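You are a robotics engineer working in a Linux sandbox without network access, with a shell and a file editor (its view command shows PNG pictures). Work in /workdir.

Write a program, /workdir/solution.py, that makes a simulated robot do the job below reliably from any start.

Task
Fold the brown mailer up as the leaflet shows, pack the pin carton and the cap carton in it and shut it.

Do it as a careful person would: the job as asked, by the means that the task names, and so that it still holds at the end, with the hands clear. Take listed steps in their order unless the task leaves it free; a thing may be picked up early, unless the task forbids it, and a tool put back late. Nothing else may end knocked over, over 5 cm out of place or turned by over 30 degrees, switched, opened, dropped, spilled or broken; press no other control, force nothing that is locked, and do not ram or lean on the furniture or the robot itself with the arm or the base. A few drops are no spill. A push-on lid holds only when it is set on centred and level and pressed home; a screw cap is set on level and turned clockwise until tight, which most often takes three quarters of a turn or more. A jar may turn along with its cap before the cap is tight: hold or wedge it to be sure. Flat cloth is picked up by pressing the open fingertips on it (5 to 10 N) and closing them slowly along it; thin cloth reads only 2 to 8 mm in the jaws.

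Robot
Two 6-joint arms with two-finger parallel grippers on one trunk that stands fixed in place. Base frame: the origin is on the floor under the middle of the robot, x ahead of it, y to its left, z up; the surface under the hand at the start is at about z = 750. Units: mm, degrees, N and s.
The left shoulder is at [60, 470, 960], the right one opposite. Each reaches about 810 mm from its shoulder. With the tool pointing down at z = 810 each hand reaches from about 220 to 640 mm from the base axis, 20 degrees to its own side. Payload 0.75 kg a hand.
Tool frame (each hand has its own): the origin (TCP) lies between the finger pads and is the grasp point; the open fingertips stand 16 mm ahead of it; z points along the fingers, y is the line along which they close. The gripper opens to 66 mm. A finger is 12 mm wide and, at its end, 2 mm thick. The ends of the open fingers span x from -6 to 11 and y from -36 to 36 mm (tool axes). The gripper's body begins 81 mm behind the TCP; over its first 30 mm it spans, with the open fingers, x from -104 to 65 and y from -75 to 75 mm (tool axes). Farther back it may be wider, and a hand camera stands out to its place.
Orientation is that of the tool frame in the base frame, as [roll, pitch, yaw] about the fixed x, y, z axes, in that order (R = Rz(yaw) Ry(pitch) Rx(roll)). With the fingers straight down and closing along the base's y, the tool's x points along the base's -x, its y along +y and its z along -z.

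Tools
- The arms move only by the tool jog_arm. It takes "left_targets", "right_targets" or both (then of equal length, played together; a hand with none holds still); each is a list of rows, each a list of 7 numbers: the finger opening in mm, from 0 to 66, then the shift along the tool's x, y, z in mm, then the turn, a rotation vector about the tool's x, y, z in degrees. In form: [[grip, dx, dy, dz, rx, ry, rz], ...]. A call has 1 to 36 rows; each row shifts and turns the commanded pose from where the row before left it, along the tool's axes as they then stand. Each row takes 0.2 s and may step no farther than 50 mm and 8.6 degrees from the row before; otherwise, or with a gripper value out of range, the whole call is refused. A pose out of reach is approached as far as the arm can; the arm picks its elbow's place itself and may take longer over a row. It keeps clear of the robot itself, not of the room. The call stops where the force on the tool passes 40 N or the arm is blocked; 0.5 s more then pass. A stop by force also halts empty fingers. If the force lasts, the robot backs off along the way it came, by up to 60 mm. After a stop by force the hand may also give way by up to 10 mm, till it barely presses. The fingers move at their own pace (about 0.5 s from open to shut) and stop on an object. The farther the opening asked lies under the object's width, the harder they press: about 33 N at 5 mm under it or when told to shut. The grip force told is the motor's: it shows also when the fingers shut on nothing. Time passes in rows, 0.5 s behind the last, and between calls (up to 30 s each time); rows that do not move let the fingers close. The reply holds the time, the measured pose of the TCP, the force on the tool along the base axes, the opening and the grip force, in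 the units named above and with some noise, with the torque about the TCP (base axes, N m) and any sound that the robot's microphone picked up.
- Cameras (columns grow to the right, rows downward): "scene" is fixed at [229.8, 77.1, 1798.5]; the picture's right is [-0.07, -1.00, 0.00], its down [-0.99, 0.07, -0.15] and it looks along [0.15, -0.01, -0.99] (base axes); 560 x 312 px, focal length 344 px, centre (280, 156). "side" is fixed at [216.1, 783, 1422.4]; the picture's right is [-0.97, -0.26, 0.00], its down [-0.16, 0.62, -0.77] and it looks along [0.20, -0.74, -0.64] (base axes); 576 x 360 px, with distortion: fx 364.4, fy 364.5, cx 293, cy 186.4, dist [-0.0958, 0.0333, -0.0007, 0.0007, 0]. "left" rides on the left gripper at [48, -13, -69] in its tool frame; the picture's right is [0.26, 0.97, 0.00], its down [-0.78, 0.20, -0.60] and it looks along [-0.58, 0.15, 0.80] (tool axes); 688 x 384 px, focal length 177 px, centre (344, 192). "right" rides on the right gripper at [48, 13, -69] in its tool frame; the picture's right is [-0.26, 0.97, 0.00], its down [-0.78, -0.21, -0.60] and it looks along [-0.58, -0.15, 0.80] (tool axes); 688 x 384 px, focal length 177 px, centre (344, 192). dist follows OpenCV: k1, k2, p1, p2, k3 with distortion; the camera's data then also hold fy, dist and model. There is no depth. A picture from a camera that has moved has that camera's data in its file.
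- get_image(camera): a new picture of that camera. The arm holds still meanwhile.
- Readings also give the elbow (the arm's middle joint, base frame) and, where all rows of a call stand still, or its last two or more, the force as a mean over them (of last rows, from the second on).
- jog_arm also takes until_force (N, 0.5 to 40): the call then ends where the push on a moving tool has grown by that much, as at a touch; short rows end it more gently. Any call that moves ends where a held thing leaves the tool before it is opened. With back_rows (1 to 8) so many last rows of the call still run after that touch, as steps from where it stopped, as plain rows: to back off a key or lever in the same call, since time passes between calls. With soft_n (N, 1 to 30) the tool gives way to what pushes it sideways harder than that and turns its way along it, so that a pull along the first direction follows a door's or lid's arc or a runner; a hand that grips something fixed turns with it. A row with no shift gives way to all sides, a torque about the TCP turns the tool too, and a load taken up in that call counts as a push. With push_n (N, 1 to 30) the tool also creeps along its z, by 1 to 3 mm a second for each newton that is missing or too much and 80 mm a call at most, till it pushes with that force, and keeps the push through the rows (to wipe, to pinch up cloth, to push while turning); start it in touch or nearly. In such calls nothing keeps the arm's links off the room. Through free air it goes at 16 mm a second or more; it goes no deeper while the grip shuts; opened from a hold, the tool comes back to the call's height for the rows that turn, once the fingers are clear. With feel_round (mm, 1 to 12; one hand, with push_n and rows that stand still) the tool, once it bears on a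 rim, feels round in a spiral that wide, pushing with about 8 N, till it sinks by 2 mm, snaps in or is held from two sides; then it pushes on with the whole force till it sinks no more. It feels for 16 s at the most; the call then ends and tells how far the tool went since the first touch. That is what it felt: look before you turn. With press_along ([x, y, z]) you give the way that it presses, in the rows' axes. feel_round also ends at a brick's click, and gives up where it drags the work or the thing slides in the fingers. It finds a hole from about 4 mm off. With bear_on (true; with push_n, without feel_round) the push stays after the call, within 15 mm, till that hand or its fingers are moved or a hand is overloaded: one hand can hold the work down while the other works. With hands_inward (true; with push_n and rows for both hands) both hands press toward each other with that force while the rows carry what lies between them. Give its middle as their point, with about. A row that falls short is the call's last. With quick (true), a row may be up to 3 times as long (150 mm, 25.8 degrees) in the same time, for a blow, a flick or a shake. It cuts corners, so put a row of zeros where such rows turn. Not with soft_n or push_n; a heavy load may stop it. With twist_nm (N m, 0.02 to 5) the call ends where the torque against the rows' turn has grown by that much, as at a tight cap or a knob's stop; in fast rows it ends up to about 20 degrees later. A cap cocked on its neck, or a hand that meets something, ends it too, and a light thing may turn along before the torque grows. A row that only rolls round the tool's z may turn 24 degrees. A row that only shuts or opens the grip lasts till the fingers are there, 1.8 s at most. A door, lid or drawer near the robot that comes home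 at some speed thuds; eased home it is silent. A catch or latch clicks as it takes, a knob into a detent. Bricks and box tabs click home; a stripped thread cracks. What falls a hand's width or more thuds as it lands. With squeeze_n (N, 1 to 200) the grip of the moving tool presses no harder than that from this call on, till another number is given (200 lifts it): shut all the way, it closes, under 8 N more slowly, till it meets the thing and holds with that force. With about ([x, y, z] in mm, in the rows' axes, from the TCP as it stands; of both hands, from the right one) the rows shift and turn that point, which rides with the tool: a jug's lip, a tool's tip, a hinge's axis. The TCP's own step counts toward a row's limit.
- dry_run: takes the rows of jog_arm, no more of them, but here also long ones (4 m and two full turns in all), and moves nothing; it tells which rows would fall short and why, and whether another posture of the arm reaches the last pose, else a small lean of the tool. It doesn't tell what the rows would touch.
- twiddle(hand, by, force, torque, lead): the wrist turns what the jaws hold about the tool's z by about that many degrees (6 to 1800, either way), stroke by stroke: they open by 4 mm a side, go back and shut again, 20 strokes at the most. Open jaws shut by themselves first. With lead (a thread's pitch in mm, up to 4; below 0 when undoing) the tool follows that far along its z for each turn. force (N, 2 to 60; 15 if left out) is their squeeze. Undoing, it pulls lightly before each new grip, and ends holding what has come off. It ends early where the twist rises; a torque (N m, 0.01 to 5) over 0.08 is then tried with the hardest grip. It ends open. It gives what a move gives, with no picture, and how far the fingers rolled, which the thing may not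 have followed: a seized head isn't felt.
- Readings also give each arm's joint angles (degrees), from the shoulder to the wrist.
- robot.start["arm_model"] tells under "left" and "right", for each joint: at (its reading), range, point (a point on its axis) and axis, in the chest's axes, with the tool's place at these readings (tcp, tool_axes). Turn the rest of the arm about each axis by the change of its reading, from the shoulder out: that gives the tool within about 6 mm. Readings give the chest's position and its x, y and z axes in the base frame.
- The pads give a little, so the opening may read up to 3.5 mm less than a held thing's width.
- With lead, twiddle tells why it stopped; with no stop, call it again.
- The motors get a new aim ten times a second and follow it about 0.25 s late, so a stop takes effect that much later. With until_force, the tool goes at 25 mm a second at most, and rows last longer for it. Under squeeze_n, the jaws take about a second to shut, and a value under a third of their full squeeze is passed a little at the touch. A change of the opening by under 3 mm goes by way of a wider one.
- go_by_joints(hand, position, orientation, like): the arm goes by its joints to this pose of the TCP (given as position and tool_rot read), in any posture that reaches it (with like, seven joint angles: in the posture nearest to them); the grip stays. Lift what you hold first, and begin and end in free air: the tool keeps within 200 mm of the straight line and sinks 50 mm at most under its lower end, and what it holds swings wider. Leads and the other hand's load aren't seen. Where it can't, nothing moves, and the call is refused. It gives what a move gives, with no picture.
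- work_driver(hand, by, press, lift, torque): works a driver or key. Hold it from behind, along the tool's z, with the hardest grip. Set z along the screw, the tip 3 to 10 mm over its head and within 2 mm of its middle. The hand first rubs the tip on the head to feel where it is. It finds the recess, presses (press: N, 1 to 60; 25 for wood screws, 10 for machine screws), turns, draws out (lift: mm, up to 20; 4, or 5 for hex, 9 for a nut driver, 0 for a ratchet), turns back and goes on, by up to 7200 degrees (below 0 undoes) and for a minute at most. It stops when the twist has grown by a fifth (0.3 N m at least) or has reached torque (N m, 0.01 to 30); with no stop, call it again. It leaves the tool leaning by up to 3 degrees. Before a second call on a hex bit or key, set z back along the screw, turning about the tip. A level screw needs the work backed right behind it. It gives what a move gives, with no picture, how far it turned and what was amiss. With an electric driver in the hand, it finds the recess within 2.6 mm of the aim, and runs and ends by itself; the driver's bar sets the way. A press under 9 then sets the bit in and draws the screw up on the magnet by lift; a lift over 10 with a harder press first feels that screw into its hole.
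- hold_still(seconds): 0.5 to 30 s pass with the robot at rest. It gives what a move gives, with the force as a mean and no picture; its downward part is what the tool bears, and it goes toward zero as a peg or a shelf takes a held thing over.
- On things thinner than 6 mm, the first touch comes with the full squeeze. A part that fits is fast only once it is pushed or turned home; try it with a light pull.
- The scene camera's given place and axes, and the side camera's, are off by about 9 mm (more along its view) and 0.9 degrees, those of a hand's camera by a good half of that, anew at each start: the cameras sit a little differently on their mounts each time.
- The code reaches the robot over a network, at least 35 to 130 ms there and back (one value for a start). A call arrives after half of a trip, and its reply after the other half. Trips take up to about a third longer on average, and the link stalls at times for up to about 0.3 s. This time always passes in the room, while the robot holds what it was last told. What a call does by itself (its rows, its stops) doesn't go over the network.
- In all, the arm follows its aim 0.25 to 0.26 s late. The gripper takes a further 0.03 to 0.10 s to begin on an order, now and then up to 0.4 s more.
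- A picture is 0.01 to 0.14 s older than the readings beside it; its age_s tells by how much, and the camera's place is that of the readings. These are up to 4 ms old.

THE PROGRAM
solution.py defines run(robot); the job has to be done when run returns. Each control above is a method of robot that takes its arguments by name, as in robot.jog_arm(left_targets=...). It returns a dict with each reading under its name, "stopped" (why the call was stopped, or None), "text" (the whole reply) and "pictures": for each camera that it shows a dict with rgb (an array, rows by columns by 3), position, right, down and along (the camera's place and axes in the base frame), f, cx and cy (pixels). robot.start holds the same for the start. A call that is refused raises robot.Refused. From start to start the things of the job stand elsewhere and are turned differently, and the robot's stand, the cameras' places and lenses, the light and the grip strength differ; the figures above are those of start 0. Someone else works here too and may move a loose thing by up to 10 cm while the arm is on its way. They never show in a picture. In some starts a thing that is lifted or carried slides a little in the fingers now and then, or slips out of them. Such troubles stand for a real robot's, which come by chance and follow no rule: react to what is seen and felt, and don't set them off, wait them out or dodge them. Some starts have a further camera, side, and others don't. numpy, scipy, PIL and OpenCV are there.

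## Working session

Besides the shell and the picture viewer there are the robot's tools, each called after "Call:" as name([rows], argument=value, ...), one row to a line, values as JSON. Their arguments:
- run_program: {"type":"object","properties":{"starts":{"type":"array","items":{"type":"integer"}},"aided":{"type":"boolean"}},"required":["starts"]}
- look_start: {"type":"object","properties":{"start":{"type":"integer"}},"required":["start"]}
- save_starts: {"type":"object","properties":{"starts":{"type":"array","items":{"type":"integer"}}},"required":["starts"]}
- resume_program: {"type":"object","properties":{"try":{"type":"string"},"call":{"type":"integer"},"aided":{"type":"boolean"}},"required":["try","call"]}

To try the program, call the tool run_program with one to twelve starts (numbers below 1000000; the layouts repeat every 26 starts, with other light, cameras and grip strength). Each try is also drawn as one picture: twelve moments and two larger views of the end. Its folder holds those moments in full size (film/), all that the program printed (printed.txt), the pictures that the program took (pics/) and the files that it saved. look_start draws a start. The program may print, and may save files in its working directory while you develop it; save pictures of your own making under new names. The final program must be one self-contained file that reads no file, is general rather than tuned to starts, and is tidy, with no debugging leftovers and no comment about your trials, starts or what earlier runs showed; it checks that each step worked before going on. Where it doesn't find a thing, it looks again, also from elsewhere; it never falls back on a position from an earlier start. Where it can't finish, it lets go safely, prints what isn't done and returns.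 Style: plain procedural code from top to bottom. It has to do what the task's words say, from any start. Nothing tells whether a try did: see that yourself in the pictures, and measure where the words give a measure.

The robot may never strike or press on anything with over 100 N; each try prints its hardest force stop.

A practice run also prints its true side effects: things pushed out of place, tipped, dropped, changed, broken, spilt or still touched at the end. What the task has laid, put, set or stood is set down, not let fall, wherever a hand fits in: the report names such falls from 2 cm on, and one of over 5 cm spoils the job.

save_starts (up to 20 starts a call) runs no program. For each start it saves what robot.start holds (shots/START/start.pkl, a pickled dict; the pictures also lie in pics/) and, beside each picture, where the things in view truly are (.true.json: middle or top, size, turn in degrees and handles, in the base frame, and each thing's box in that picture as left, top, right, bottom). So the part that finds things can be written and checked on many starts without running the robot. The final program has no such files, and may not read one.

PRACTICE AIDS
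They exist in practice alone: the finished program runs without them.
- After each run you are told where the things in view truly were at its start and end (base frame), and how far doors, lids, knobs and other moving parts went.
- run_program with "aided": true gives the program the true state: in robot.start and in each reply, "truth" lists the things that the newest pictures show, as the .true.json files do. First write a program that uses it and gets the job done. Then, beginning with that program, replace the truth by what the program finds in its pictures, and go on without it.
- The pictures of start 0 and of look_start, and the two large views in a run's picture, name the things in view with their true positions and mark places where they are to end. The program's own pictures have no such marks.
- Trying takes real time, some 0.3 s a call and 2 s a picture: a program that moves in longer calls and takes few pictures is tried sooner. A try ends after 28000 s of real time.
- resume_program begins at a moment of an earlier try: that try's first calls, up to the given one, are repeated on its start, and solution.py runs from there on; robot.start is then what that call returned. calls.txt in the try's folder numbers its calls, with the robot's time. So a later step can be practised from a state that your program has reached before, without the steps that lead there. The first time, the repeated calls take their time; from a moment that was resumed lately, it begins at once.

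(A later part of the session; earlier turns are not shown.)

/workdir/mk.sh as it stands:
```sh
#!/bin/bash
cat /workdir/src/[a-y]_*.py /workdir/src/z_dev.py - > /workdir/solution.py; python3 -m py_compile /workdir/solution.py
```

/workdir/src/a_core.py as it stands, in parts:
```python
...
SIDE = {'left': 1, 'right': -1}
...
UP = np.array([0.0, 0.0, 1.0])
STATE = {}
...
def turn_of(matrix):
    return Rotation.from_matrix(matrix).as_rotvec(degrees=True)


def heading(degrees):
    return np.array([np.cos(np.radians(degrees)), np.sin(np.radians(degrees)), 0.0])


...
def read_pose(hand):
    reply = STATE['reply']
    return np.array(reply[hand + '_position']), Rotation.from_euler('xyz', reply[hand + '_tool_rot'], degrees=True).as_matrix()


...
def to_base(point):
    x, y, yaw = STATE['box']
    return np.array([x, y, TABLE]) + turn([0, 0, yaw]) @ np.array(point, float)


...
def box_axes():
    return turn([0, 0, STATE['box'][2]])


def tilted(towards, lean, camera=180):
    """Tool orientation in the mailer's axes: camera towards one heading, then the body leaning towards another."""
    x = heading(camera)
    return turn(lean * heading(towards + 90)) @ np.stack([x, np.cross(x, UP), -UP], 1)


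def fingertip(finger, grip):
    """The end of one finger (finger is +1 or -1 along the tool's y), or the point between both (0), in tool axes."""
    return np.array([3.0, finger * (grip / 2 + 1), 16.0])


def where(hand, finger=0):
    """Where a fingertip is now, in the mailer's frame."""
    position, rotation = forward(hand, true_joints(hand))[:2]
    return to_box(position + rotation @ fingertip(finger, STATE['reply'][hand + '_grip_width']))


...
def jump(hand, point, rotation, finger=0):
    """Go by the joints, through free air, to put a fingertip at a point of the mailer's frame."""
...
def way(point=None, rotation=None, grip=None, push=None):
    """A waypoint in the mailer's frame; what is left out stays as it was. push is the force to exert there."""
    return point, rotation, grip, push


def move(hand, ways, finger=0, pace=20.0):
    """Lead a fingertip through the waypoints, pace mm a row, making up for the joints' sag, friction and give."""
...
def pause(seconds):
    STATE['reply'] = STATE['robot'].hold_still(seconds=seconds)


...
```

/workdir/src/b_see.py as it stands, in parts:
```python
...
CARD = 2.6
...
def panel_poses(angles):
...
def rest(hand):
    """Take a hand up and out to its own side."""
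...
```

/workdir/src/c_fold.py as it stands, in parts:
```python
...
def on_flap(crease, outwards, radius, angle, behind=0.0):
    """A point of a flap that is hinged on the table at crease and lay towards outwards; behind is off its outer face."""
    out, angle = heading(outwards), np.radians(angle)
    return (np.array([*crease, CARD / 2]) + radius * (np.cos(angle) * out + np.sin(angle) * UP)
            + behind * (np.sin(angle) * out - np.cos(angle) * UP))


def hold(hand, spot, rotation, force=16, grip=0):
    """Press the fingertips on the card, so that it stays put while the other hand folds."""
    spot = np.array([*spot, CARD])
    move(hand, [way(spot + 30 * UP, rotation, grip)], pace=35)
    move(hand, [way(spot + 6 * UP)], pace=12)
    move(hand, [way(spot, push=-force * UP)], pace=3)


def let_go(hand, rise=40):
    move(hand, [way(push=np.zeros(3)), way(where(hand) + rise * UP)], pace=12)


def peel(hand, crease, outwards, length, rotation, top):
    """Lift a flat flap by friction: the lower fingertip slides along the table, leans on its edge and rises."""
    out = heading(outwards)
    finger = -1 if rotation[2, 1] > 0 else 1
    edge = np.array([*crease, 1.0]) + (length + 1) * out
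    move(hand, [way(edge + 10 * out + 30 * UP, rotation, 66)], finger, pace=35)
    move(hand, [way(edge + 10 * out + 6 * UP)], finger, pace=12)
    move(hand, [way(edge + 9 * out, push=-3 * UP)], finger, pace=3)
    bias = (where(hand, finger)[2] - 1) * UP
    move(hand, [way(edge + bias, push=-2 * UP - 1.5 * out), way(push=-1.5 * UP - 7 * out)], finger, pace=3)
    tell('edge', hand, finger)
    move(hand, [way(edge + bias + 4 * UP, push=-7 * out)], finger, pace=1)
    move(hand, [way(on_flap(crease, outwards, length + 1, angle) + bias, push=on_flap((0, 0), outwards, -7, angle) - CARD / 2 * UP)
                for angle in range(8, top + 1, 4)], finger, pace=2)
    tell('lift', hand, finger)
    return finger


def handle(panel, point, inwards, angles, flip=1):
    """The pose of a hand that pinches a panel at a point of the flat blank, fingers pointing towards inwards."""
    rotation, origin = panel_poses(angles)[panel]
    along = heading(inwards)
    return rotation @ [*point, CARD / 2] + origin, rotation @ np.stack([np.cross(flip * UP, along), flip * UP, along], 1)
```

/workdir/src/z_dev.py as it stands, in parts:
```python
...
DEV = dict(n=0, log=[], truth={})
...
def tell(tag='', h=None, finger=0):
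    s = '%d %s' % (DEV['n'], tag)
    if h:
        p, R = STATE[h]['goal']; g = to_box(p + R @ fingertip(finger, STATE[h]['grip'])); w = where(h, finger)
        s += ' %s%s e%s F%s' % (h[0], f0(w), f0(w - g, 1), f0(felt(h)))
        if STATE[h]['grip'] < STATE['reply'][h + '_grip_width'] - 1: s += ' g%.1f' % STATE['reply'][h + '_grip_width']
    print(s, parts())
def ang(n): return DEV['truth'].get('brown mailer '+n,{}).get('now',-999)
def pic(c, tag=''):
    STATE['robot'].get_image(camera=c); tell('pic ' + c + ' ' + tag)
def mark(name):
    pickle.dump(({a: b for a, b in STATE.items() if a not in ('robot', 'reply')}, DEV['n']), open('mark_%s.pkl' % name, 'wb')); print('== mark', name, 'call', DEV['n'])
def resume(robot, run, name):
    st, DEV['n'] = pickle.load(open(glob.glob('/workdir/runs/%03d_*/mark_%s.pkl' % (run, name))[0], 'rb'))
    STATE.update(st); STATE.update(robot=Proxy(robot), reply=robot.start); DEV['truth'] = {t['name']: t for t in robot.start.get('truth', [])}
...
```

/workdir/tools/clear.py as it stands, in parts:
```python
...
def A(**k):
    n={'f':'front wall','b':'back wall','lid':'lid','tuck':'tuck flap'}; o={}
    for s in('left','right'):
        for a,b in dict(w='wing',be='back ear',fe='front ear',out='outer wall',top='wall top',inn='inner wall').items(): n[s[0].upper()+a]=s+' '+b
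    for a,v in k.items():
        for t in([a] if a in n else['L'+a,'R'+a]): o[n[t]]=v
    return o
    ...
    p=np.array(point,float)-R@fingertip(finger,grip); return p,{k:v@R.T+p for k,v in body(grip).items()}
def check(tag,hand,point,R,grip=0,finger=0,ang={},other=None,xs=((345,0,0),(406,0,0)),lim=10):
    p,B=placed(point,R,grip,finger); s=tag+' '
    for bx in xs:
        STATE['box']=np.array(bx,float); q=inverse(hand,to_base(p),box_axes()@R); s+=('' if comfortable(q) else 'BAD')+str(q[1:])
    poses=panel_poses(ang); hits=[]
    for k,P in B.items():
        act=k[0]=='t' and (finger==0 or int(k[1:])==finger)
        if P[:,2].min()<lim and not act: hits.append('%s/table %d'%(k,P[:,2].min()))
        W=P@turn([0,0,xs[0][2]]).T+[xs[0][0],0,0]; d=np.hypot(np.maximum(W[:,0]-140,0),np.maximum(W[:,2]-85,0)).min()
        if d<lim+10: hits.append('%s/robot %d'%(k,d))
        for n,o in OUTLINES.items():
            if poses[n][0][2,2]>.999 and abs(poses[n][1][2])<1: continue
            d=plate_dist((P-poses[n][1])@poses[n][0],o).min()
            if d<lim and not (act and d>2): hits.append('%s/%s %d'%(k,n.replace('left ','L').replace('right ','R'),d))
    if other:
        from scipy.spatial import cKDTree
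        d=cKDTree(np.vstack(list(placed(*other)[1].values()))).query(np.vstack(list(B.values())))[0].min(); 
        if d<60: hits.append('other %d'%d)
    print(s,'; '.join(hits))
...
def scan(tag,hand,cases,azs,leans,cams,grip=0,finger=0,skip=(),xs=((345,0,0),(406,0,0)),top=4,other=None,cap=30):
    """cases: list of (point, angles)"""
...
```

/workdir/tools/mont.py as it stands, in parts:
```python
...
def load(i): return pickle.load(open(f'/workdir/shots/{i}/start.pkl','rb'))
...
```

```bash
cd /workdir; sed -i 's/xs=((345,0,0),(406,0,0))/xs=((345,0,0),(357,0,0))/' tools/clear.py
cat > tools/t5.py <<'E'
exec(open('/workdir/tools/clear.py').read()); exec(open('/workdir/src/c_fold.py').read())
for HR in(tilted(60,42,150),tilted(60,42,-30)):
  H=((20,-25,2.6),HR,0,0); check('hold','left',*H[:2],0,0,A(f=140))
for l,az in((20,180),(25,180),(30,180),(25,-160),(30,-150)):
  for c in(-90,90):
    for th,r,g in((0,70,66),(44,58,66),(90,50,50),(140,50,30)):
      R=tilted(az,l,c); check('%d %d %d th%d'%(l,az,c,th),'right',on_flap((-51.5,-25),180,r,th,2),R,g,-1 if R[2,1]>0 else 1,A(f=th),other=H)
E
python3 tools/t5.py
```

```text
hold [ 56.  68. -51.  57.  15.][ 57.  64. -50.  58.  14.] 
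hold [  55.   70.  -52.   56. -164.][  56.   67.  -50.   57. -165.] 
20 180 -90 th0 [ 39.  91. -26.  48.   2.][ 39.  90. -26.  48.   1.] rail/robot 7; other 49
20 180 -90 th44 [ 35.  88. -24.  52.  -4.][ 36.  87. -24.  53.  -6.] t+1/front wall 0; other 30
20 180 -90 th90 [ 36.  84. -23.  54.  -9.][ 37.  83. -23.  54. -11.] t+1/front wall 0; other 4
20 180 -90 th140 [ 40.  81. -23.  52. -12.][ 41.  79. -23.  52. -14.] t+1/front wall 0; other 0
20 180 90 th0 BAD[  38.   93.  -27.   47. -177.]BAD[  38.   92.  -27.   47. -179.] rail/robot 7; other 49
20 180 90 th44 BAD[ 34.  90. -24.  52. 176.]BAD[ 35.  89. -24.  52. 174.] t-1/front wall 0; other 30
20 180 90 th90 BAD[ 35.  86. -23.  53. 171.]BAD[ 36.  85. -23.  53. 169.] t-1/front wall 0; other 4
20 180 90 th140 BAD[ 39.  83. -23.  51. 168.][ 40.  81. -23.  51. 166.] t-1/front wall 0; other 0
25 180 -90 th0 [ 39.  93. -34.  48.  10.][ 39.  92. -34.  48.   8.] rail/robot 0
25 180 -90 th44 [ 35.  90. -31.  52.   3.][ 35.  89. -31.  52.   1.] t+1/front wall 0; other 36
25 180 -90 th90 [ 36.  87. -30.  53.  -3.][ 36.  85. -30.  53.  -4.] t+1/front wall 0; other 9
25 180 -90 th140 [ 40.  84. -30.  50.  -5.][ 40.  82. -30.  50.  -7.] t+1/front wall 0; other 0
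25 180 90 th0 BAD[  38.   94.  -34.   47. -170.]BAD[  38.   93.  -34.   47. -171.] rail/robot 0
25 180 90 th44 BAD[  34.   92.  -31.   51. -177.]BAD[  34.   91.  -31.   51. -179.] t-1/front wall 0; other 36
25 180 90 th90 BAD[ 35.  88. -30.  52. 178.]BAD[ 35.  87. -30.  52. 176.] t-1/front wall 0; other 9
25 180 90 th140 BAD[ 39.  85. -31.  49. 175.]BAD[ 40.  84. -30.  50. 174.] t-1/front wall 0; other 0
30 180 -90 th0 [ 39.  94. -40.  49.  17.][ 39.  93. -41.  49.  15.] f+1/robot 16; rail/robot 0
30 180 -90 th44 [ 35.  92. -38.  52.   9.][ 35.  91. -38.  52.   8.] t+1/front wall 0; other 41
30 180 -90 th90 [ 35.  89. -37.  52.   4.][ 36.  87. -37.  52.   3.] t+1/front wall 0; other 14
30 180 -90 th140 [ 39.  86. -38.  49.   2.][ 40.  85. -37.  49.   1.] t+1/front wall 0; other 1
30 180 90 th0 [  38.   95.  -41.   48. -163.][  38.   95.  -41.   48. -164.] f-1/robot 16; rail/robot 0
30 180 90 th44 BAD[  34.   93.  -38.   52. -170.]BAD[  34.   92.  -38.   51. -172.] t-1/front wall 0; other 41
30 180 90 th90 BAD[  35.   90.  -37.   51. -175.]BAD[  35.   89.  -37.   51. -177.] t-1/front wall 0; other 14
30 180 90 th140 BAD[  39.   88.  -38.   49. -177.]BAD[  39.   86.  -38.   48. -179.] t-1/front wall 0; other 0
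25 -160 -90 th0 [ 35. 101. -37.  35.  14.][ 35. 100. -36.  35.  12.] rail/robot 0; other 58
25 -160 -90 th44 [ 30.  98. -32.  39.   5.][ 31.  97. -31.  39.   3.] t+1/front wall 0; other 35
25 -160 -90 th90 [ 31.  95. -29.  40.  -2.][ 32.  94. -28.  40.  -4.] t+1/front wall 0; other 8
25 -160 -90 th140 [ 36.  92. -29.  38.  -5.][ 36.  90. -28.  38.  -7.] t+1/front wall 0; other 1
25 -160 90 th0 [  34.  102.  -38.   35. -165.][  34.  102.  -37.   34. -167.] rail/robot 0; other 58
25 -160 90 th44 BAD[  30.  100.  -32.   39. -175.]BAD[  30.   99.  -31.   38. -177.] t-1/front wall 0; other 35
25 -160 90 th90 BAD[ 31.  96. -29.  39. 178.]BAD[ 31.  95. -29.  39. 176.] t-1/front wall 0; other 10
25 -160 90 th140 BAD[ 35.  93. -29.  37. 175.]BAD[ 36.  92. -28.  37. 173.] t-1/front wall 0; other 1
30 -150 -90 th0 [ 32. 107. -51.  27.  29.][ 33. 107. -50.  27.  27.] rail/robot 0
30 -150 -90 th44 [ 28. 105. -41.  30.  15.][ 28. 104. -40.  30.  13.] t+1/front wall 0; other 39
30 -150 -90 th90 [ 29. 102. -37.  30.   7.][ 29. 101. -36.  30.   5.] t+1/front wall 0; other 15
30 -150 -90 th140 [ 33.  99. -37.  28.   4.][ 34.  97. -36.  28.   1.] t+1/front wall 0; other 4
30 -150 90 th0 [  32.  109.  -52.   27. -150.][  32.  108.  -52.   26. -152.] rail/robot 0
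30 -150 90 th44 [  27.  107.  -42.   30. -164.][  28.  106.  -41.   29. -166.] t-1/front wall 0; other 40
30 -150 90 th90 BAD[  28.  103.  -38.   29. -172.]BAD[  29.  102.  -37.   29. -175.] t-1/front wall 0; other 16
30 -150 90 th140 BAD[  32.  100.  -38.   27. -175.]BAD[  33.   99.  -36.   27. -178.] t-1/front wall 0; other 6
```

```bash
cd /workdir; cat > tools/t5.py <<'E'
exec(open('/workdir/tools/clear.py').read()); exec(open('/workdir/src/c_fold.py').read())
H=((22,-22,2.6),tilted(55,44,145),0,0); check('hold','left',*H[:2],0,0,A(f=140))
for th,r,g,l in((0,70,66,15),(20,59,66,15),(44,58,66,22),(70,50,55,35),(90,50,45,42),(115,50,30,50),(145,50,20,52)):
      R=tilted(180,l,-90); check('%d th%d'%(l,th),'right',on_flap((-51.5,-28),180,r,th,2),R,g,1,A(f=th),other=H)
H=((0,140,2.6),tilted(90,40,90),66,0)
def ear(end,r,th,z,off,wall=82):
    name='right %s ear'%end; s=1 if end=='back' else -1
    an=A(f=wall,b=wall); an[name]=th
    rot,o=panel_poses(an)[name]
    return rot@[s*(51.5+z),-84.8-r,-off]+o, an
for end in('front','back'):
  for ths in((0,30),(60,90),(120,142)):
    scan('%s %s'%(end,ths),'right',[ear(end,32,t,30,9) for t in ths],range(-150,-29,15),(15,30,45),(180,-135,-90,135),skip=('right %s ear'%end,),top=7,cap=15)
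E
python3 tools/t5.py
```

```text
hold [ 58.  63. -51.  62.  18.][ 60.  59. -50.  64.  17.] 
15 th0 [ 39.  91. -19.  48.  -5.][ 39.  89. -19.  48.  -6.] rail/robot 16; other 48
15 th20 [ 37.  89. -18.  50.  -8.][ 38.  88. -18.  51.  -9.] t+1/front wall 0; other 37
22 th44 [ 35.  90. -27.  52.  -1.][ 35.  89. -27.  52.  -3.] t+1/front wall 0; other 41
35 th70 [ 35.  92. -44.  53.  13.][ 35.  91. -44.  52.  12.] t+1/front wall 0; other 41
42 th90 [ 36.  93. -54.  54.  21.][ 36.  92. -54.  53.  20.] t+1/front wall 0; other 39
50 th115 [ 39.  94. -65.  56.  31.][ 40.  93. -65.  55.  30.] t+1/front wall 0; other 40
52 th145 [ 43.  93. -69.  55.  34.][ 44.  92. -69.  54.  33.] t+1/front wall 0; other 28
front (0, 30) [(15, -150, 15, 180), (15, -150, 15, -135), (15, -150, 15, -90), (15, -150, 15, 135), (15, -135, 15, 180), (15, -135, 15, -135), (15, -135, 15, -90)]
front (60, 90) [(15, -150, 15, 180), (15, -150, 15, 135), (15, -135, 15, 180), (15, -135, 15, -135), (15, -135, 15, -90), (15, -135, 15, 135), (15, -120, 15, -135)]
front (120, 142) [(15, -90, 15, -90), (14, -75, 15, 135), (14, -90, 30, -90), (14, -90, 45, -90), (13, -105, 15, -90), (12, -90, 15, 135), (11, -90, 45, 135)]
back (0, 30) [(15, -150, 45, 135), (15, -120, 45, 180), (15, -120, 45, -135), (15, -120, 45, 135), (15, -105, 45, 180), (15, -105, 45, -135), (15, -105, 45, -90)]
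back (60, 90) [(15, -150, 45, -135), (15, -150, 45, -90), (15, -150, 45, 135), (15, -105, 45, 180), (15, -105, 45, -135), (15, -105, 45, -90), (15, -105, 45, 135)]
back (120, 142) [(15, -150, 30, -135), (15, -150, 30, -90), (15, -150, 30, 135), (15, -150, 45, -90), (13, -150, 45, 135), (10, -105, 45, -135), (8, -105, 30, 180)]
```

```bash
cd /workdir; cat > tools/t5.py <<'E'
exec(open('/workdir/tools/clear.py').read()); exec(open('/workdir/src/c_fold.py').read())
def ear(end,r,th,z,off,wall=82):
    name='right %s ear'%end; s=1 if end=='back' else -1
    an=A(f=wall,b=wall); an[name]=th
    rot,o=panel_poses(an)[name]
    return rot@[s*(51.5+z),-84.8-r,-off]+o, an
for end in('front','back'):
    scan('%s'%(end,),'right',[ear(end,32,t,30,7 if t else 20) for t in (0,45,90,120,142)],range(-150,-59,15),(20,30,40,48),(180,-135,-90,135,-45),skip=('right %s ear'%end,),top=9,cap=20)
E
python3 tools/t5.py
```

```text
front [(13, -90, 20, -90), (13, -75, 20, 135), (13, -90, 40, -90), (13, -90, 48, -90), (12, -75, 20, -45), (12, -90, 30, -90), (12, -75, 30, -45), (10, -105, 20, -90), (10, -90, 20, 135)]
back [(17, -120, 48, 135), (16, -120, 48, -45), (13, -120, 48, 180), (10, -105, 40, 180), (10, -150, 48, 135), (9, -105, 48, 180), (8, -150, 48, -90), (8, -105, 48, -135), (6, -150, 48, -45)]
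```

```bash
cd /workdir; cat >> src/c_fold.py <<'E'


def on_panel(panel, point, angles, behind=0.0):
    """Where a point of the flat blank is at these fold angles; behind is off the panel's outer face."""
    rotation, origin = panel_poses(angles)[panel]
    return rotation @ [*point, -behind] + origin


def own(hand, towards, lean, camera):
    """A tool orientation given for the left hand, mirrored for the right one."""
    return tilted(SIDE[hand] * towards, lean, SIDE[hand] * camera)


def fold_front_wall():
    crease = (-51.5, -28)
    jump('left', (22, -10, 110), tilted(55, 44, 145))
    hold('left', (22, -24), tilted(55, 44, 145))
    jump('right', (-112, -28, 110), tilted(180, 15, -90), 1)
    peel('right', crease, 180, 58.9, tilted(180, 15, -90), 40)
    ways = []
    for angle in range(46, 147, 5):
        radius, lean, grip = (np.interp(angle, [40, 70, 115], values) for values in ([58, 50, 50], [15, 35, 50], [66, 55, 26]))
        ways.append(way(on_flap(crease, 180, radius, angle, 2), tilted(180, lean, -90), grip, on_flap((0, 0), 180, 0, angle, -2) - CARD / 2 * UP))
    move('right', ways, 1, pace=7); tell('140', 'right', 1)
    pause(8)
    move('right', [way(on_flap(crease, 180, 52, 115, 2), push=np.zeros(3), grip=50), way(on_flap(crease, 180, 60, 80, 6), grip=66),
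                   way((-90, -28, 110))], 1, pace=12); tell('front', 'right', 1)
    let_go('left', 70)


def fold_back_wall():
    def grasp(angle, inwards):
        angles = {'back wall': angle, 'lid': np.interp(angle, [60, 140], [0, -5]), 'right wing': np.interp(angle, [0, 70], [45, 0])}
        return handle('right wing', (170, -87), inwards, angles, -1)

    move('left', [way((168, 20, 60), tilted(90, 40))], pace=30)
    hold('left', (168, 20), tilted(90, 40), 18)
    jump('right', (173, -150, 110), tilted(-90, 35), -1)
    peel('right', (175, -76.9), -90, 49.5, tilted(-90, 35), 44)
    pause(2)
    move('right', [way(push=np.zeros(3)), way((173, -145, 35)), way((160, -170, 90), grip=44)], -1)
    point, rotation = grasp(0, 80)
    jump('right', (160, -170, 90), rotation, 1)
    move('right', [way((168, -143, 8))], 1, pace=15)
    move('right', [way((168, -140, 0), push=-2 * UP), way((170, -105, 0)), way((170, -95, 4), push=np.zeros(3)), way((170, -86, 7)),
                   way(grip=10)], 1, pace=5)
    move('right', [way(point, rotation, 0)], pace=5); tell('clamp', 'right')
    let_go('left', 70)
    move('left', [way((0, 140, 60), own('left', 90, 40, 90), 66)], pace=30)
    hold('left', (0, 140), own('left', 90, 40, 90), 15, 66)
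    move('right', [way(*grasp(angle, 80)) for angle in range(5, 26, 5)]
         + [way(grip=10), way(), way(), way(*grasp(30, 110)), way(grip=0), way(), way()]
         + [way(*grasp(angle, 110)) for angle in range(35, 154, 5)], pace=11); tell('140', 'right')
    pause(8)
    move('right', [way(*grasp(angle, 110)) for angle in range(145, 80, -5)] + [way(grip=40), way((60, -190, 160))], pace=15); tell('back', 'right')


def fold_ear(hand, end):
    panel, side = hand + ' %s ear' % end, SIDE[hand]
    spot = (81.5 if end == 'back' else -81.5, side * 117)
    rotation = own(hand, 120, 48, 180) if end == 'back' else own(hand, 90, 25, 90)

    def at(angle, behind=7):
        return on_panel(panel, spot, {'front wall': 82, 'back wall': 82, panel: angle}, behind)

    move(hand, [way(at(0, 22) + [0, 40 * side, 70], rotation, 0), way(at(0, 22) + [0, 30 * side, 10]), way(at(0, 22))], pace=30)
    move(hand, [way(at(angle)) for angle in range(0, 151, 10)], pace=7); tell('140', hand)
    pause(8)
    move(hand, [way(at(angle, 10)) for angle in (130, 110, 90, 70)] + [way(at(70, 10) + [0, 40 * side, 70])], pace=15); tell(panel, hand)
E
./mk.sh <<'E'
def trial(robot):
    resume(robot,17,'cal')
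    rest('right')
    fold_front_wall(); pic('side'); mark('front')
    fold_back_wall(); pic('side'); mark('back')
    fold_ear('right','back'); fold_ear('right','front'); pic('side'); mark('rears')
E
```

```text
(no output)
```

Call:
resume_program(try="017_start5", call=23, aided=true)

```text
start 5: the program ran to its end; ended at 130 s after 39 calls; force stops 0; side effects: sample mailer right dust is still touched; sample mailer left side is still touched; picture: runs/026_start5/film.png
truly, at the start (base frame, mm): brown mailer middle [347.0, 13.0, 751.0], turned -97.0 degrees; pin carton middle [307.0, 330.0, 758.0], turned -135.0 degrees; brown mailer inside top [351.0, 13.0, 753.0], turned -97.0 degrees; cap carton middle [402.0, -326.0, 759.0], turned 80.0 degrees; brown mailer right inner wall middle [324.0, -168.0, 751.0], turned to -0.0 degrees (shut 90.0, open 0.0); brown mailer right wall top middle [328.0, -136.0, 751.0], turned to -0.0 degrees (shut 90.0, open 0.0); brown mailer left outer wall middle [363.0, 130.0, 751.0], turned to -0.0 degrees (shut 90.0, open 0.0); brown mailer right back ear middle [412.0, -103.0, 751.0], turned to 0.0 degrees (shut 90.0, open 0.0); brown mailer left front ear middle [282.0, 130.0, 751.0], turned to -0.0 degrees (shut 90.0, open 0.0); brown mailer right outer wall middle [332.0, -104.0, 751.0], turned to -0.0 degrees (shut 90.0, open 0.0); brown mailer left wall top middle [367.0, 163.0, 751.0], turned to -0.0 degrees (shut 90.0, open 0.0); brown mailer left inner wall middle [371.0, 195.0, 751.0], turned to -0.0 degrees (shut 90.0, open 0.0); brown mailer left back ear middle [440.0, 110.0, 751.0], turned to 0.0 degrees (shut 90.0, open 0.0); brown mailer right lid wing middle [494.0, -105.0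, 751.0], turned to 0.0 degrees (shut 90.0, open 0.0); brown mailer front wall middle [267.0, 24.0, 751.0], turned to 0.0 degrees (shut 90.0, open 0.0); brown mailer right front ear middle [255.0, -83.0, 751.0], turned to -0.0 degrees (shut 90.0, open 0.0)
truly, at the end (base frame, mm): brown mailer middle [349.0, 15.0, 752.0], turned -97.0 degrees; pin carton middle [307.0, 330.0, 758.0], turned -135.0 degrees; brown mailer inside top [353.0, 15.0, 753.0], turned -97.0 degrees; cap carton middle [402.0, -326.0, 759.0], turned 80.0 degrees; brown mailer right lid wing middle [497.0, -97.0, 767.0], turned to 44.7 degrees (shut 90.0, open 0.0); brown mailer left wall top middle [368.0, 165.0, 751.0], turned to 1.6 degrees (shut 90.0, open 0.0); brown mailer left outer wall middle [364.0, 132.0, 751.0], turned to -0.1 degrees (shut 90.0, open 0.0); brown mailer left inner wall middle [372.0, 197.0, 752.0], turned to -0.0 degrees (shut 90.0, open 0.0); brown mailer right back ear middle [415.0, -101.0, 752.0], turned to 0.1 degrees (shut 90.0, open 0.0); brown mailer left front ear middle [284.0, 132.0, 752.0], turned to 0.1 degrees (shut 90.0, open 0.0); brown mailer left back ear middle [442.0, 112.0, 752.0], turned to 0.1 degrees (shut 90.0, open 0.0); brown mailer lid middle [509.0, -5.0, 752.0], turned to 0.0 degrees (shut 90.0, open 0.0); brown mailer tuck flap middle [584.0, -15.0, 752.0], turned to 0.2 degrees (shut 90.0, open 0.0); brown mailer back wall middle [430.0, 5.0, 752.0], turned to -0.1 degrees (shut 90.0, open 0.0); brown mailer right outer wall middle [334.0, -102.0, 752.0], turned to 0.0 degrees (shut 90.0, open 0.0); brown mailer front wall middle [269.0, 25.0, 752.0], turned to 0.1 degrees (shut 90.0, open 0.0)
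truly, parts that move: brown mailer right inner wall turns from 90 (shut) to 0 (open) degrees: -0 at the start, -0 to -0 on the way, -0 at the end; brown mailer right wall top turns from 90 (shut) to 0 (open) degrees: -0 at the start, -0 to -0 on the way, -0 at the end; brown mailer left outer wall turns from 90 (shut) to 0 (open) degrees: -0 at the start, -0.1 to -0 on the way, -0.1 at the end; brown mailer right back ear turns from 90 (shut) to 0 (open) degrees: 0 at the start, 0 to 0.1 on the way, 0.1 at the end; brown mailer left front ear turns from 90 (shut) to 0 (open) degrees: -0 at the start, -0 to 0.1 on the way, 0.1 at the end; brown mailer right outer wall turns from 90 (shut) to 0 (open) degrees: -0 at the start, -0 to -0 on the way, 0 at the end; brown mailer left wall top turns from 90 (shut) to 0 (open) degrees: -0 at the start, -0 to 1.6 on the way, 1.6 at the end; brown mailer left inner wall turns from 90 (shut) to 0 (open) degrees: -0 at the start, -0 to -0 on the way, -0 at the end
33 edge r(-61 -40 11) e(50.7 -12.1 4.3) F(0 -1 0) [-2 0 1 y0] 
35 lift r(-61 -41 43) e(36.5 -12.5 -2.6) F(-1 0 -0) [-2 0 1 y0] 
36 140 r(-9 -32 29) e(2.6 -3.7 -2.3) F(0 -2 0) [-2 0 1 y0] 
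38 front r(-91 -29 109) e(-1.4 -1.2 -1.1) F(-0 -1 -1) [-2 0 1 y0] 
40 pic side  [-2 -1 2 y0] 
== mark front call 40
49 edge r(177 -126 -1) e(1.6 1.3 1.0) F(4 -12 1) [-1 2 2 y0] 
51 lift r(174 -112 34) e(-0.7 1.3 -0.3) F(2 -4 1) [-1 2 2 y0] Rlidw=42
57 clamp r(173 -85 10) e(2.8 -1.4 1.2) F(1 3 -1) g1.9 [-1 2 2 y0] Rlidw=44
TROUBLE the right hand cannot reach there
62  [-2 2 2 y0] Ltop=2 Rlidw=45
```

```bash
cd /workdir; cat >> src/z_dev.py <<'E'
def dry(hand, point, R, grip, finger):
    R = box_axes() @ R; p = to_base(point) - R @ fingertip(finger, grip); p0, R0 = read_pose(hand)
    r = STATE['robot'].r.dry_run(**{hand + '_targets': [[float(grip), *map(float, R0.T @ (p - p0)), *map(float, turn_of(R0.T @ R))]]})
    return r['text']
E
./mk.sh <<'E'
def trial(robot):
    resume(robot,17,'cal')
    rest('right'); rest('left')
    STATE['box']=np.array([345.,0,0])
    jump('right',(-40,-30,120),tilted(180,10,-90),1)
    print(dry('right',(-122,-28,1),tilted(180,15,-90),66,1))
    for l,az,c in((15,180,-90),(5,180,-90),(0,180,-90),(15,180,180),(20,-120,-90),(30,-90,-90),(30,-90,180),(45,-90,180)):
        o=[]
        for a in(-122,-107,-92,-77,-62):
            t=dry('right',(a,-28,1),tilted(az,l,c),66 if c==-90 else 0,1); o.append('X' if 'short' in t and 'No row' not in t and 'no row' not in t else t[:12])
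        print(l,az,c,o)
E
```

```text
(no output)
```

Call:
resume_program(try="017_start5", call=23, aided=true)

```text
start 5: the program ran to its end; ended at 41 s after 44 calls; force stops 0; side effects: none; picture: runs/027_start5/film.png
truly, at the start (base frame, mm): brown mailer middle [347.0, 13.0, 751.0], turned -97.0 degrees; pin carton middle [307.0, 330.0, 758.0], turned -135.0 degrees; brown mailer inside top [351.0, 13.0, 753.0], turned -97.0 degrees; cap carton middle [402.0, -326.0, 759.0], turned 80.0 degrees; brown mailer right inner wall middle [324.0, -168.0, 751.0], turned to -0.0 degrees (shut 90.0, open 0.0); brown mailer right wall top middle [328.0, -136.0, 751.0], turned to -0.0 degrees (shut 90.0, open 0.0); brown mailer left outer wall middle [363.0, 130.0, 751.0], turned to -0.0 degrees (shut 90.0, open 0.0); brown mailer right back ear middle [412.0, -103.0, 751.0], turned to 0.0 degrees (shut 90.0, open 0.0); brown mailer left front ear middle [282.0, 130.0, 751.0], turned to -0.0 degrees (shut 90.0, open 0.0); brown mailer right outer wall middle [332.0, -104.0, 751.0], turned to -0.0 degrees (shut 90.0, open 0.0); brown mailer left wall top middle [367.0, 163.0, 751.0], turned to -0.0 degrees (shut 90.0, open 0.0); brown mailer left inner wall middle [371.0, 195.0, 751.0], turned to -0.0 degrees (shut 90.0, open 0.0); brown mailer left back ear middle [440.0, 110.0, 751.0], turned to 0.0 degrees (shut 90.0, open 0.0); brown mailer right lid wing middle [494.0, -105.0, 751.0], turned to 0.0 degrees (shut 90.0, open 0.0); brown mailer front wall middle [267.0, 24.0, 751.0], turned to 0.0 degrees (shut 90.0, open 0.0); brown mailer right front ear middle [255.0, -83.0, 751.0], turned to -0.0 degrees (shut 90.0, open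 0.0)
truly, at the end (base frame, mm): brown mailer middle [347.0, 13.0, 751.0], turned -97.0 degrees; pin carton middle [307.0, 330.0, 758.0], turned -135.0 degrees; brown mailer inside top [351.0, 13.0, 753.0], turned -97.0 degrees; cap carton middle [402.0, -326.0, 759.0], turned 80.0 degrees; brown mailer right outer wall middle [332.0, -104.0, 751.0], turned to -0.0 degrees (shut 90.0, open 0.0); brown mailer front wall middle [267.0, 24.0, 751.0], turned to 0.0 degrees (shut 90.0, open 0.0); brown mailer right front ear middle [255.0, -83.0, 751.0], turned to -0.0 degrees (shut 90.0, open 0.0); brown mailer back wall middle [428.0, 3.0, 751.0], turned to -0.0 degrees (shut 90.0, open 0.0); brown mailer right wall top middle [328.0, -136.0, 751.0], turned to -0.0 degrees (shut 90.0, open 0.0); brown mailer right back ear middle [412.0, -103.0, 751.0], turned to 0.0 degrees (shut 90.0, open 0.0); brown mailer right inner wall middle [324.0, -168.0, 751.0], turned to -0.0 degrees (shut 90.0, open 0.0); brown mailer left outer wall middle [363.0, 130.0, 751.0], turned to -0.0 degrees (shut 90.0, open 0.0); brown mailer left front ear middle [282.0, 130.0, 751.0], turned to -0.0 degrees (shut 90.0, open 0.0); brown mailer left back ear middle [440.0, 110.0, 751.0], turned to 0.0 degrees (shut 90.0, open 0.0); brown mailer lid middle [507.0, -7.0, 751.0], turned to -0.0 degrees (shut 90.0, open 0.0); brown mailer right lid wing middle [494.0, -105.0, 751.0], turned to 0.0 degrees (shut 90.0, open 0.0)
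truly, parts that move: brown mailer right inner wall turns from 90 (shut) to 0 (open) degrees: -0 at the start, -0 to -0 on the way, -0 at the end; brown mailer right wall top turns from 90 (shut) to 0 (open) degrees: -0 at the start, -0 to -0 on the way, -0 at the end; brown mailer left outer wall turns from 90 (shut) to 0 (open) degrees: -0 at the start, -0 to -0 on the way, -0 at the end; brown mailer right back ear turns from 90 (shut) to 0 (open) degrees: 0 at the start, 0 to 0 on the way, 0 at the end; brown mailer left front ear turns from 90 (shut) to 0 (open) degrees: -0 at the start, -0 to -0 on the way, -0 at the end; brown mailer right outer wall turns from 90 (shut) to 0 (open) degrees: -0 at the start, -0 to -0 on the way, -0 at the end; brown mailer left wall top turns from 90 (shut) to 0 (open) degrees: -0 at the start, -0 to -0 on the way, -0 at the end; brown mailer left inner wall turns from 90 (shut) to 0 (open) degrees: -0 at the start, -0 to -0 on the way, -0 at the end
right hand would fall short: row 1 (row 1: the arm would meet the robot's body; short by 3.0 mm and 0.0 degrees; no clear posture reaches the last pose from here; it does with the tool turned by [-10.0, 11.0, -3.0] degrees about the base axes)
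15 180 -90 ['X', 'every row is', 'every row is', 'every row is', 'every row is']
5 180 -90 ['every row is', 'every row is', 'every row is', 'every row is', 'every row is']
0 180 -90 ['every row is', 'every row is', 'every row is', 'every row is', 'every row is']
15 180 180 ['X', 'X', 'every row is', 'every row is', 'every row is']
20 -120 -90 ['X', 'every row is', 'every row is', 'every row is', 'every row is']
30 -90 -90 ['every row is', 'every row is', 'every row is', 'every row is', 'every row is']
30 -90 180 ['every row is', 'every row is', 'every row is', 'every row is', 'every row is']
45 -90 180 ['X', 'every row is', 'every row is', 'every row is', 'every row is']
```

```bash
cd /workdir; sed -n 28,38p runs/026_start5/calls.txt | cut -c1-250; python3 - <<'E'
import pickle,numpy as np
L=pickle.load(open('runs/026_start5/log.pkl','rb'))
for n,k,st,r in L:
    if 28<=n<=37: print(n,k,r['right_position'],np.round(st['right']['aim'][0]),r['right_tool_rot'],r['right_joint angles'],r['stopped'])
print(r.keys())
E
ls runs/026_start5/film
```

```text
28 40.2 s jog_arm
29 41.9 s go_by_joints
30 43.6 s jog_arm
31 45.0 s jog_arm
32 46.6 s jog_arm
33 48.9 s jog_arm
34 50.7 s jog_arm
35 57.1 s jog_arm
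36 62.6 s jog_arm
37 71.2 s hold_still
38 74.6 s jog_arm
28 jog_arm [326.2, -324.8, 969.0] [ 328. -325.  973.] [176.9, -1.5, -178.2] [26.3, -7.6, 0.0, 116.5, 3.7, 71.3, 23.4] None
29 go_by_joints [258.1, -7.7, 889.0] [ 328. -325.  973.] [-168.7, -0.2, -96.5] [71.2, 32.1, 0.0, 76.8, -11.8, 69.2, -8.3] None
30 jog_arm [252.0, -5.8, 807.9] [254.   1. 820.] [-168.1, -0.6, -96.6] [72.2, 39.2, 0.0, 81.2, -13.8, 58.6, -4.2] None
31 jog_arm [252.6, -4.9, 783.4] [254.   1. 796.] [-167.9, -0.4, -96.8] [72.2, 41.9, 0.0, 81.4, -14.5, 55.7, -2.9] None
32 jog_arm [252.6, -3.7, 782.1] [254.  -1. 786.] [-168.1, -0.2, -96.9] [72.2, 42.1, 0.0, 81.3, -14.3, 55.4, -3.0] None
33 jog_arm [309.2, -25.8, 787.7] [311. -19. 798.] [-164.0, -1.3, -98.5] [66.8, 42.1, 0.0, 80.9, -19.3, 55.7, -4.2] None
34 jog_arm [309.5, -26.6, 790.1] [312. -19. 804.] [-163.9, -1.6, -98.3] [66.8, 41.8, 0.0, 80.9, -19.4, 56.2, -4.4] None
35 jog_arm [308.8, -25.5, 819.0] [313. -20. 832.] [-165.2, -1.8, -98.1] [66.5, 39.2, 0.0, 79.3, -17.1, 60.4, -7.4] None
36 jog_arm [335.4, -25.9, 796.8] [339. -20. 810.] [-133.0, -2.5, -99.3] [74.4, 46.6, 0.0, 82.6, -55.8, 62.0, 25.4] None
37 hold_still [335.5, -25.4, 797.2] [339. -20. 810.] [-133.1, -2.4, -99.3] [74.4, 46.6, 0.0, 82.5, -55.6, 62.0, 25.3] None
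dict_keys(['stopped', 't', 'left_position', 'left_tool_rot', 'left_ft_force', 'left_torque', 'left_grip_width', 'left_gripper_force', 'left_joint angles', 'left_elbow', 'right_position', 'right_tool_rot', 'right_ft_force', 'right_torque', 'right_grip_width', 'right_gripper_force', 'right_joint angles', 'right_elbow', "left joints allow a turn about the tool's z of", 'chest position', 'chest axes', 'truth'])
00_30s.png
01_35s.png
02_49s.png
03_57s.png
04_63s.png
05_78s.png
06_83s.png
07_94s.png
08_101s.png
09_110s.png
10_126s.png
11_130s.png
```

```bash
cd /workdir; python3 - <<'E'
s=open('src/c_fold.py').read()
a=s.index('def peel'); b=s.index('def handle')
s=s[:a]+'''def swing(outwards, angle, along=0.0, across=0.0):
    """A vector given along a rising flap, from its crease outwards, and across it, the way it folds."""
    out, angle = heading(outwards), np.radians(angle)
    return along * (np.cos(angle) * out + np.sin(angle) * UP) + across * (np.cos(angle) * UP - np.sin(angle) * out)


def catch_edge(hand, crease, outwards, length, rotation):
    """Slide the lower fingertip along the table against a flat flap's edge, and start to lift that by friction."""
    out = heading(outwards)
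    finger = -1 if rotation[2, 1] > 0 else 1
    edge = np.array([*crease, 1.0]) + (length + 1) * out
    move(hand, [way(edge + 8 * out + 30 * UP, rotation, 66)], finger, pace=35)
    move(hand, [way(edge + 8 * out + 6 * UP)], finger, pace=12)
    move(hand, [way(edge + 7 * out, push=-3 * UP)], finger, pace=3)
    tell('down', hand, finger)
    bias = (where(hand, finger)[2] - 1) * UP
    move(hand, [way(edge + bias, push=-2 * UP - 1.5 * out), way(push=-1.5 * UP - 7 * out)], finger, pace=3)
    tell('edge', hand, finger)
    move(hand, [way(edge + bias + 4 * UP, push=-7 * out)], finger, pace=1)
    return finger, bias


'''+s[b:]
a=s.index("    jump('right', (-112"); b=s.index("    pause(8)\n    move('right', [way(on_flap(crease, 180, 52")
s=s[:a]+'''    jump('right', (-105, -28, 110), tilted(180, 6, -90), 1)
    _, bias = catch_edge('right', crease, 180, 58.9, tilted(180, 6, -90))

    def at(angle):
        radius, lean, grip, along = (np.interp(angle, [15, 40, 70, 115], values) for values in
                                     ([60, 56, 50, 50], [6, 25, 35, 50], [66, 66, 55, 26], [-7, -2, 0, 0]))
        return way(on_flap(crease, 180, radius, angle, min(2, angle / 20)) + bias, tilted(180, lean, -90), grip, swing(180, angle, along, 1.5))

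    move('right', [at(angle) for angle in range(8, 25, 4)], 1, pace=2); tell('24', 'right', 1)
    move('right', [at(angle) for angle in range(28, 45, 4)], 1, pace=3); tell('44', 'right', 1)
    move('right', [at(angle) for angle in range(50, 147, 5)], 1, pace=7); tell('140', 'right', 1)
'''+s[b:]
s=s.replace("""    peel('right', (175, -76.9), -90, 49.5, tilted(-90, 35), 44)
""","""    _, bias = catch_edge('right', (175, -76.9), -90, 49.5, tilted(-90, 35))
    move('right', [way(on_flap((175, -76.9), -90, 50.5, angle) + bias, push=swing(-90, angle, -7)) for angle in range(8, 45, 4)], -1, pace=2)
""")
s=s.replace("""+ [way(*grasp(angle, 110)) for angle in range(35, 154, 5)]""","""+ [way(*grasp(angle, 110), push=swing(0, angle, 0, angle / 70)) for angle in range(35, 146, 5)]""")
s=s.replace("[way(*grasp(angle, 110)) for angle in range(145, 80, -5)]","[way(*grasp(angle, 110), push=np.zeros(3)) for angle in range(140, 80, -5)]")
open('src/c_fold.py','w').write(s)
E
./mk.sh <<'E'
def trial(robot):
    resume(robot,17,'cal')
    rest('right')
    fold_front_wall(); pic('side'); mark('front')
    if ang('front wall')<60: return
    fold_back_wall(); pic('side'); mark('back')
    fold_ear('right','back'); fold_ear('right','front'); pic('side'); mark('rears')
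E
```

```text
(no output)
```

Call:
resume_program(try="017_start5", call=23, aided=true)

```text
start 5: the program ran to its end; ended at 78 s after 18 calls; force stops 0; side effects: none; picture: runs/028_start5/film.png
truly, at the start (base frame, mm): brown mailer middle [347.0, 13.0, 751.0], turned -97.0 degrees; pin carton middle [307.0, 330.0, 758.0], turned -135.0 degrees; brown mailer inside top [351.0, 13.0, 753.0], turned -97.0 degrees; cap carton middle [402.0, -326.0, 759.0], turned 80.0 degrees; brown mailer right inner wall middle [324.0, -168.0, 751.0], turned to -0.0 degrees (shut 90.0, open 0.0); brown mailer right wall top middle [328.0, -136.0, 751.0], turned to -0.0 degrees (shut 90.0, open 0.0); brown mailer left outer wall middle [363.0, 130.0, 751.0], turned to -0.0 degrees (shut 90.0, open 0.0); brown mailer right back ear middle [412.0, -103.0, 751.0], turned to 0.0 degrees (shut 90.0, open 0.0); brown mailer left front ear middle [282.0, 130.0, 751.0], turned to -0.0 degrees (shut 90.0, open 0.0); brown mailer right outer wall middle [332.0, -104.0, 751.0], turned to -0.0 degrees (shut 90.0, open 0.0); brown mailer left wall top middle [367.0, 163.0, 751.0], turned to -0.0 degrees (shut 90.0, open 0.0); brown mailer left inner wall middle [371.0, 195.0, 751.0], turned to -0.0 degrees (shut 90.0, open 0.0); brown mailer left back ear middle [440.0, 110.0, 751.0], turned to 0.0 degrees (shut 90.0, open 0.0); brown mailer right lid wing middle [494.0, -105.0, 751.0], turned to 0.0 degrees (shut 90.0, open 0.0); brown mailer front wall middle [267.0, 24.0, 751.0], turned to 0.0 degrees (shut 90.0, open 0.0); brown mailer right front ear middle [255.0, -83.0, 751.0], turned to -0.0 degrees (shut 90.0, open 0.0)
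truly, at the end (base frame, mm): brown mailer middle [360.0, 14.0, 752.0], turned -94.0 degrees; pin carton middle [307.0, 330.0, 758.0], turned -135.0 degrees; brown mailer inside top [364.0, 14.0, 753.0], turned -94.0 degrees; cap carton middle [402.0, -326.0, 759.0], turned 80.0 degrees; brown mailer back wall middle [441.0, 8.0, 752.0], turned to 0.1 degrees (shut 90.0, open 0.0); brown mailer right back ear middle [431.0, -99.0, 752.0], turned to 0.4 degrees (shut 90.0, open 0.0); brown mailer front wall middle [279.0, 20.0, 752.0], turned to 0.0 degrees (shut 90.0, open 0.0); brown mailer right outer wall middle [351.0, -104.0, 752.0], turned to 0.3 degrees (shut 90.0, open 0.0); brown mailer left back ear middle [447.0, 115.0, 752.0], turned to 0.0 degrees (shut 90.0, open 0.0); brown mailer lid middle [520.0, 2.0, 752.0], turned to -0.2 degrees (shut 90.0, open 0.0); brown mailer left outer wall middle [369.0, 132.0, 752.0], turned to 0.5 degrees (shut 90.0, open 0.0); brown mailer right front ear middle [272.0, -87.0, 752.0], turned to 0.2 degrees (shut 90.0, open 0.0); brown mailer right wall top middle [348.0, -136.0, 752.0], turned to -0.3 degrees (shut 90.0, open 0.0); brown mailer right lid wing middle [513.0, -96.0, 752.0], turned to 0.1 degrees (shut 90.0, open 0.0); brown mailer left front ear middle [289.0, 127.0, 752.0], turned to 0.0 degrees (shut 90.0, open 0.0); brown mailer left wall top middle [371.0, 164.0, 752.0], turned to 0.1 degrees (shut 90.0, open 0.0)
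truly, parts that move: brown mailer right inner wall turns from 90 (shut) to 0 (open) degrees: -0 at the start, -0.2 to -0 on the way, -0.2 at the end; brown mailer right wall top turns from 90 (shut) to 0 (open) degrees: -0 at the start, -0.3 to -0 on the way, -0.3 at the end; brown mailer left outer wall turns from 90 (shut) to 0 (open) degrees: -0 at the start, -0 to 0.8 on the way, 0.5 at the end; brown mailer right back ear turns from 90 (shut) to 0 (open) degrees: 0 at the start, 0 to 0.4 on the way, 0.4 at the end; brown mailer left front ear turns from 90 (shut) to 0 (open) degrees: -0 at the start, -0 to -0 on the way, 0 at the end; brown mailer right outer wall turns from 90 (shut) to 0 (open) degrees: -0 at the start, -0 to 0.4 on the way, 0.3 at the end; brown mailer left wall top turns from 90 (shut) to 0 (open) degrees: -0 at the start, -0 to 0.1 on the way, 0.1 at the end; brown mailer left inner wall turns from 90 (shut) to 0 (open) degrees: -0 at the start, -0 to -0 on the way, -0 at the end
32 down r(-119 -29 0) e(-1.0 -1.0 -0.7) F(-0 -2 0) [-2 0 1 y0] 
33 edge r(-100 -31 -0) e(11.7 -3.2 -0.6) F(-11 -1 0) [7 3 1 y2] 
35 24 r(-65 -36 24) e(40.4 -8.0 1.2) F(1 4 -1) [10 4 1 y2] 
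36 44 r(-77 -31 39) e(15.2 -3.1 1.4) F(0 1 -1) g66.1 [10 4 1 y2] 
37 140 r(-10 -31 27) e(1.6 -3.1 -4.0) F(-0 -0 -0) [10 4 1 y2] 
39 front r(-90 -28 108) e(-0.4 -0.3 -1.7) F(-0 1 -1) [10 5 1 y2] 
41 pic side  [9 3 2 y3] 
== mark front call 41
```

```bash
cd /workdir; cat >> src/z_dev.py <<'E'
def retruth(off=(2,0)):
    t = DEV['truth']['brown mailer']; STATE['box'] = np.array([t['centre'][0]+off[0], t['centre'][1]+off[1], t['yaw']+90.])
E
./mk.sh <<'E'
def trial(robot):
    resume(robot,17,'cal')
    rest('right'); h='right'
    jump('left', (22, -10, 110), tilted(55, 44, 145))
    hold('left', (22, -28), tilted(55, 44, 145),18)
    jump('right', (-105, -28, 110), tilted(180, 6, -90), 1); pic(h); mark('f0')
    for lean,F in((6,4),(12,7)):
        R=tilted(180,lean,-90); edge=np.array([-111.4,-28,1.]); out=heading(180)
        move(h, [way(edge + 6 * out + 20 * UP, R, 66)], 1, pace=35)
        move(h, [way(edge + 6 * out + 6 * UP)], 1, pace=12)
        move(h, [way(edge + 5 * out, push=-3 * UP)], 1, pace=3); tell('down',h,1)
        bias = (where(h, 1)[2] - 1) * UP
        move('left',[way(push=(-F*.5,0,-18))])
        move(h, [way(edge + bias, push=-2 * UP - 1.5 * out), way(push=-1.5 * UP - F * out)], 1, pace=3); tell('edge',h,1)
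        pic(h)
        for z in(2,4,6,9,13):
            move(h,[way(edge+bias+z*UP,push=-F*out)],1,pace=1); tell('z%d f=%.1f'%(z,ang('front wall')),h,1)
            if z>=6 and ang('front wall')<1: break
        pic(h)
        move(h,[way(edge+30*UP,push=(0,0,0))],1); move('left',[way(push=(0,0,-18))]); tell('end')
        if ang('front wall')>3: return
E
```

```text
(no output)
```

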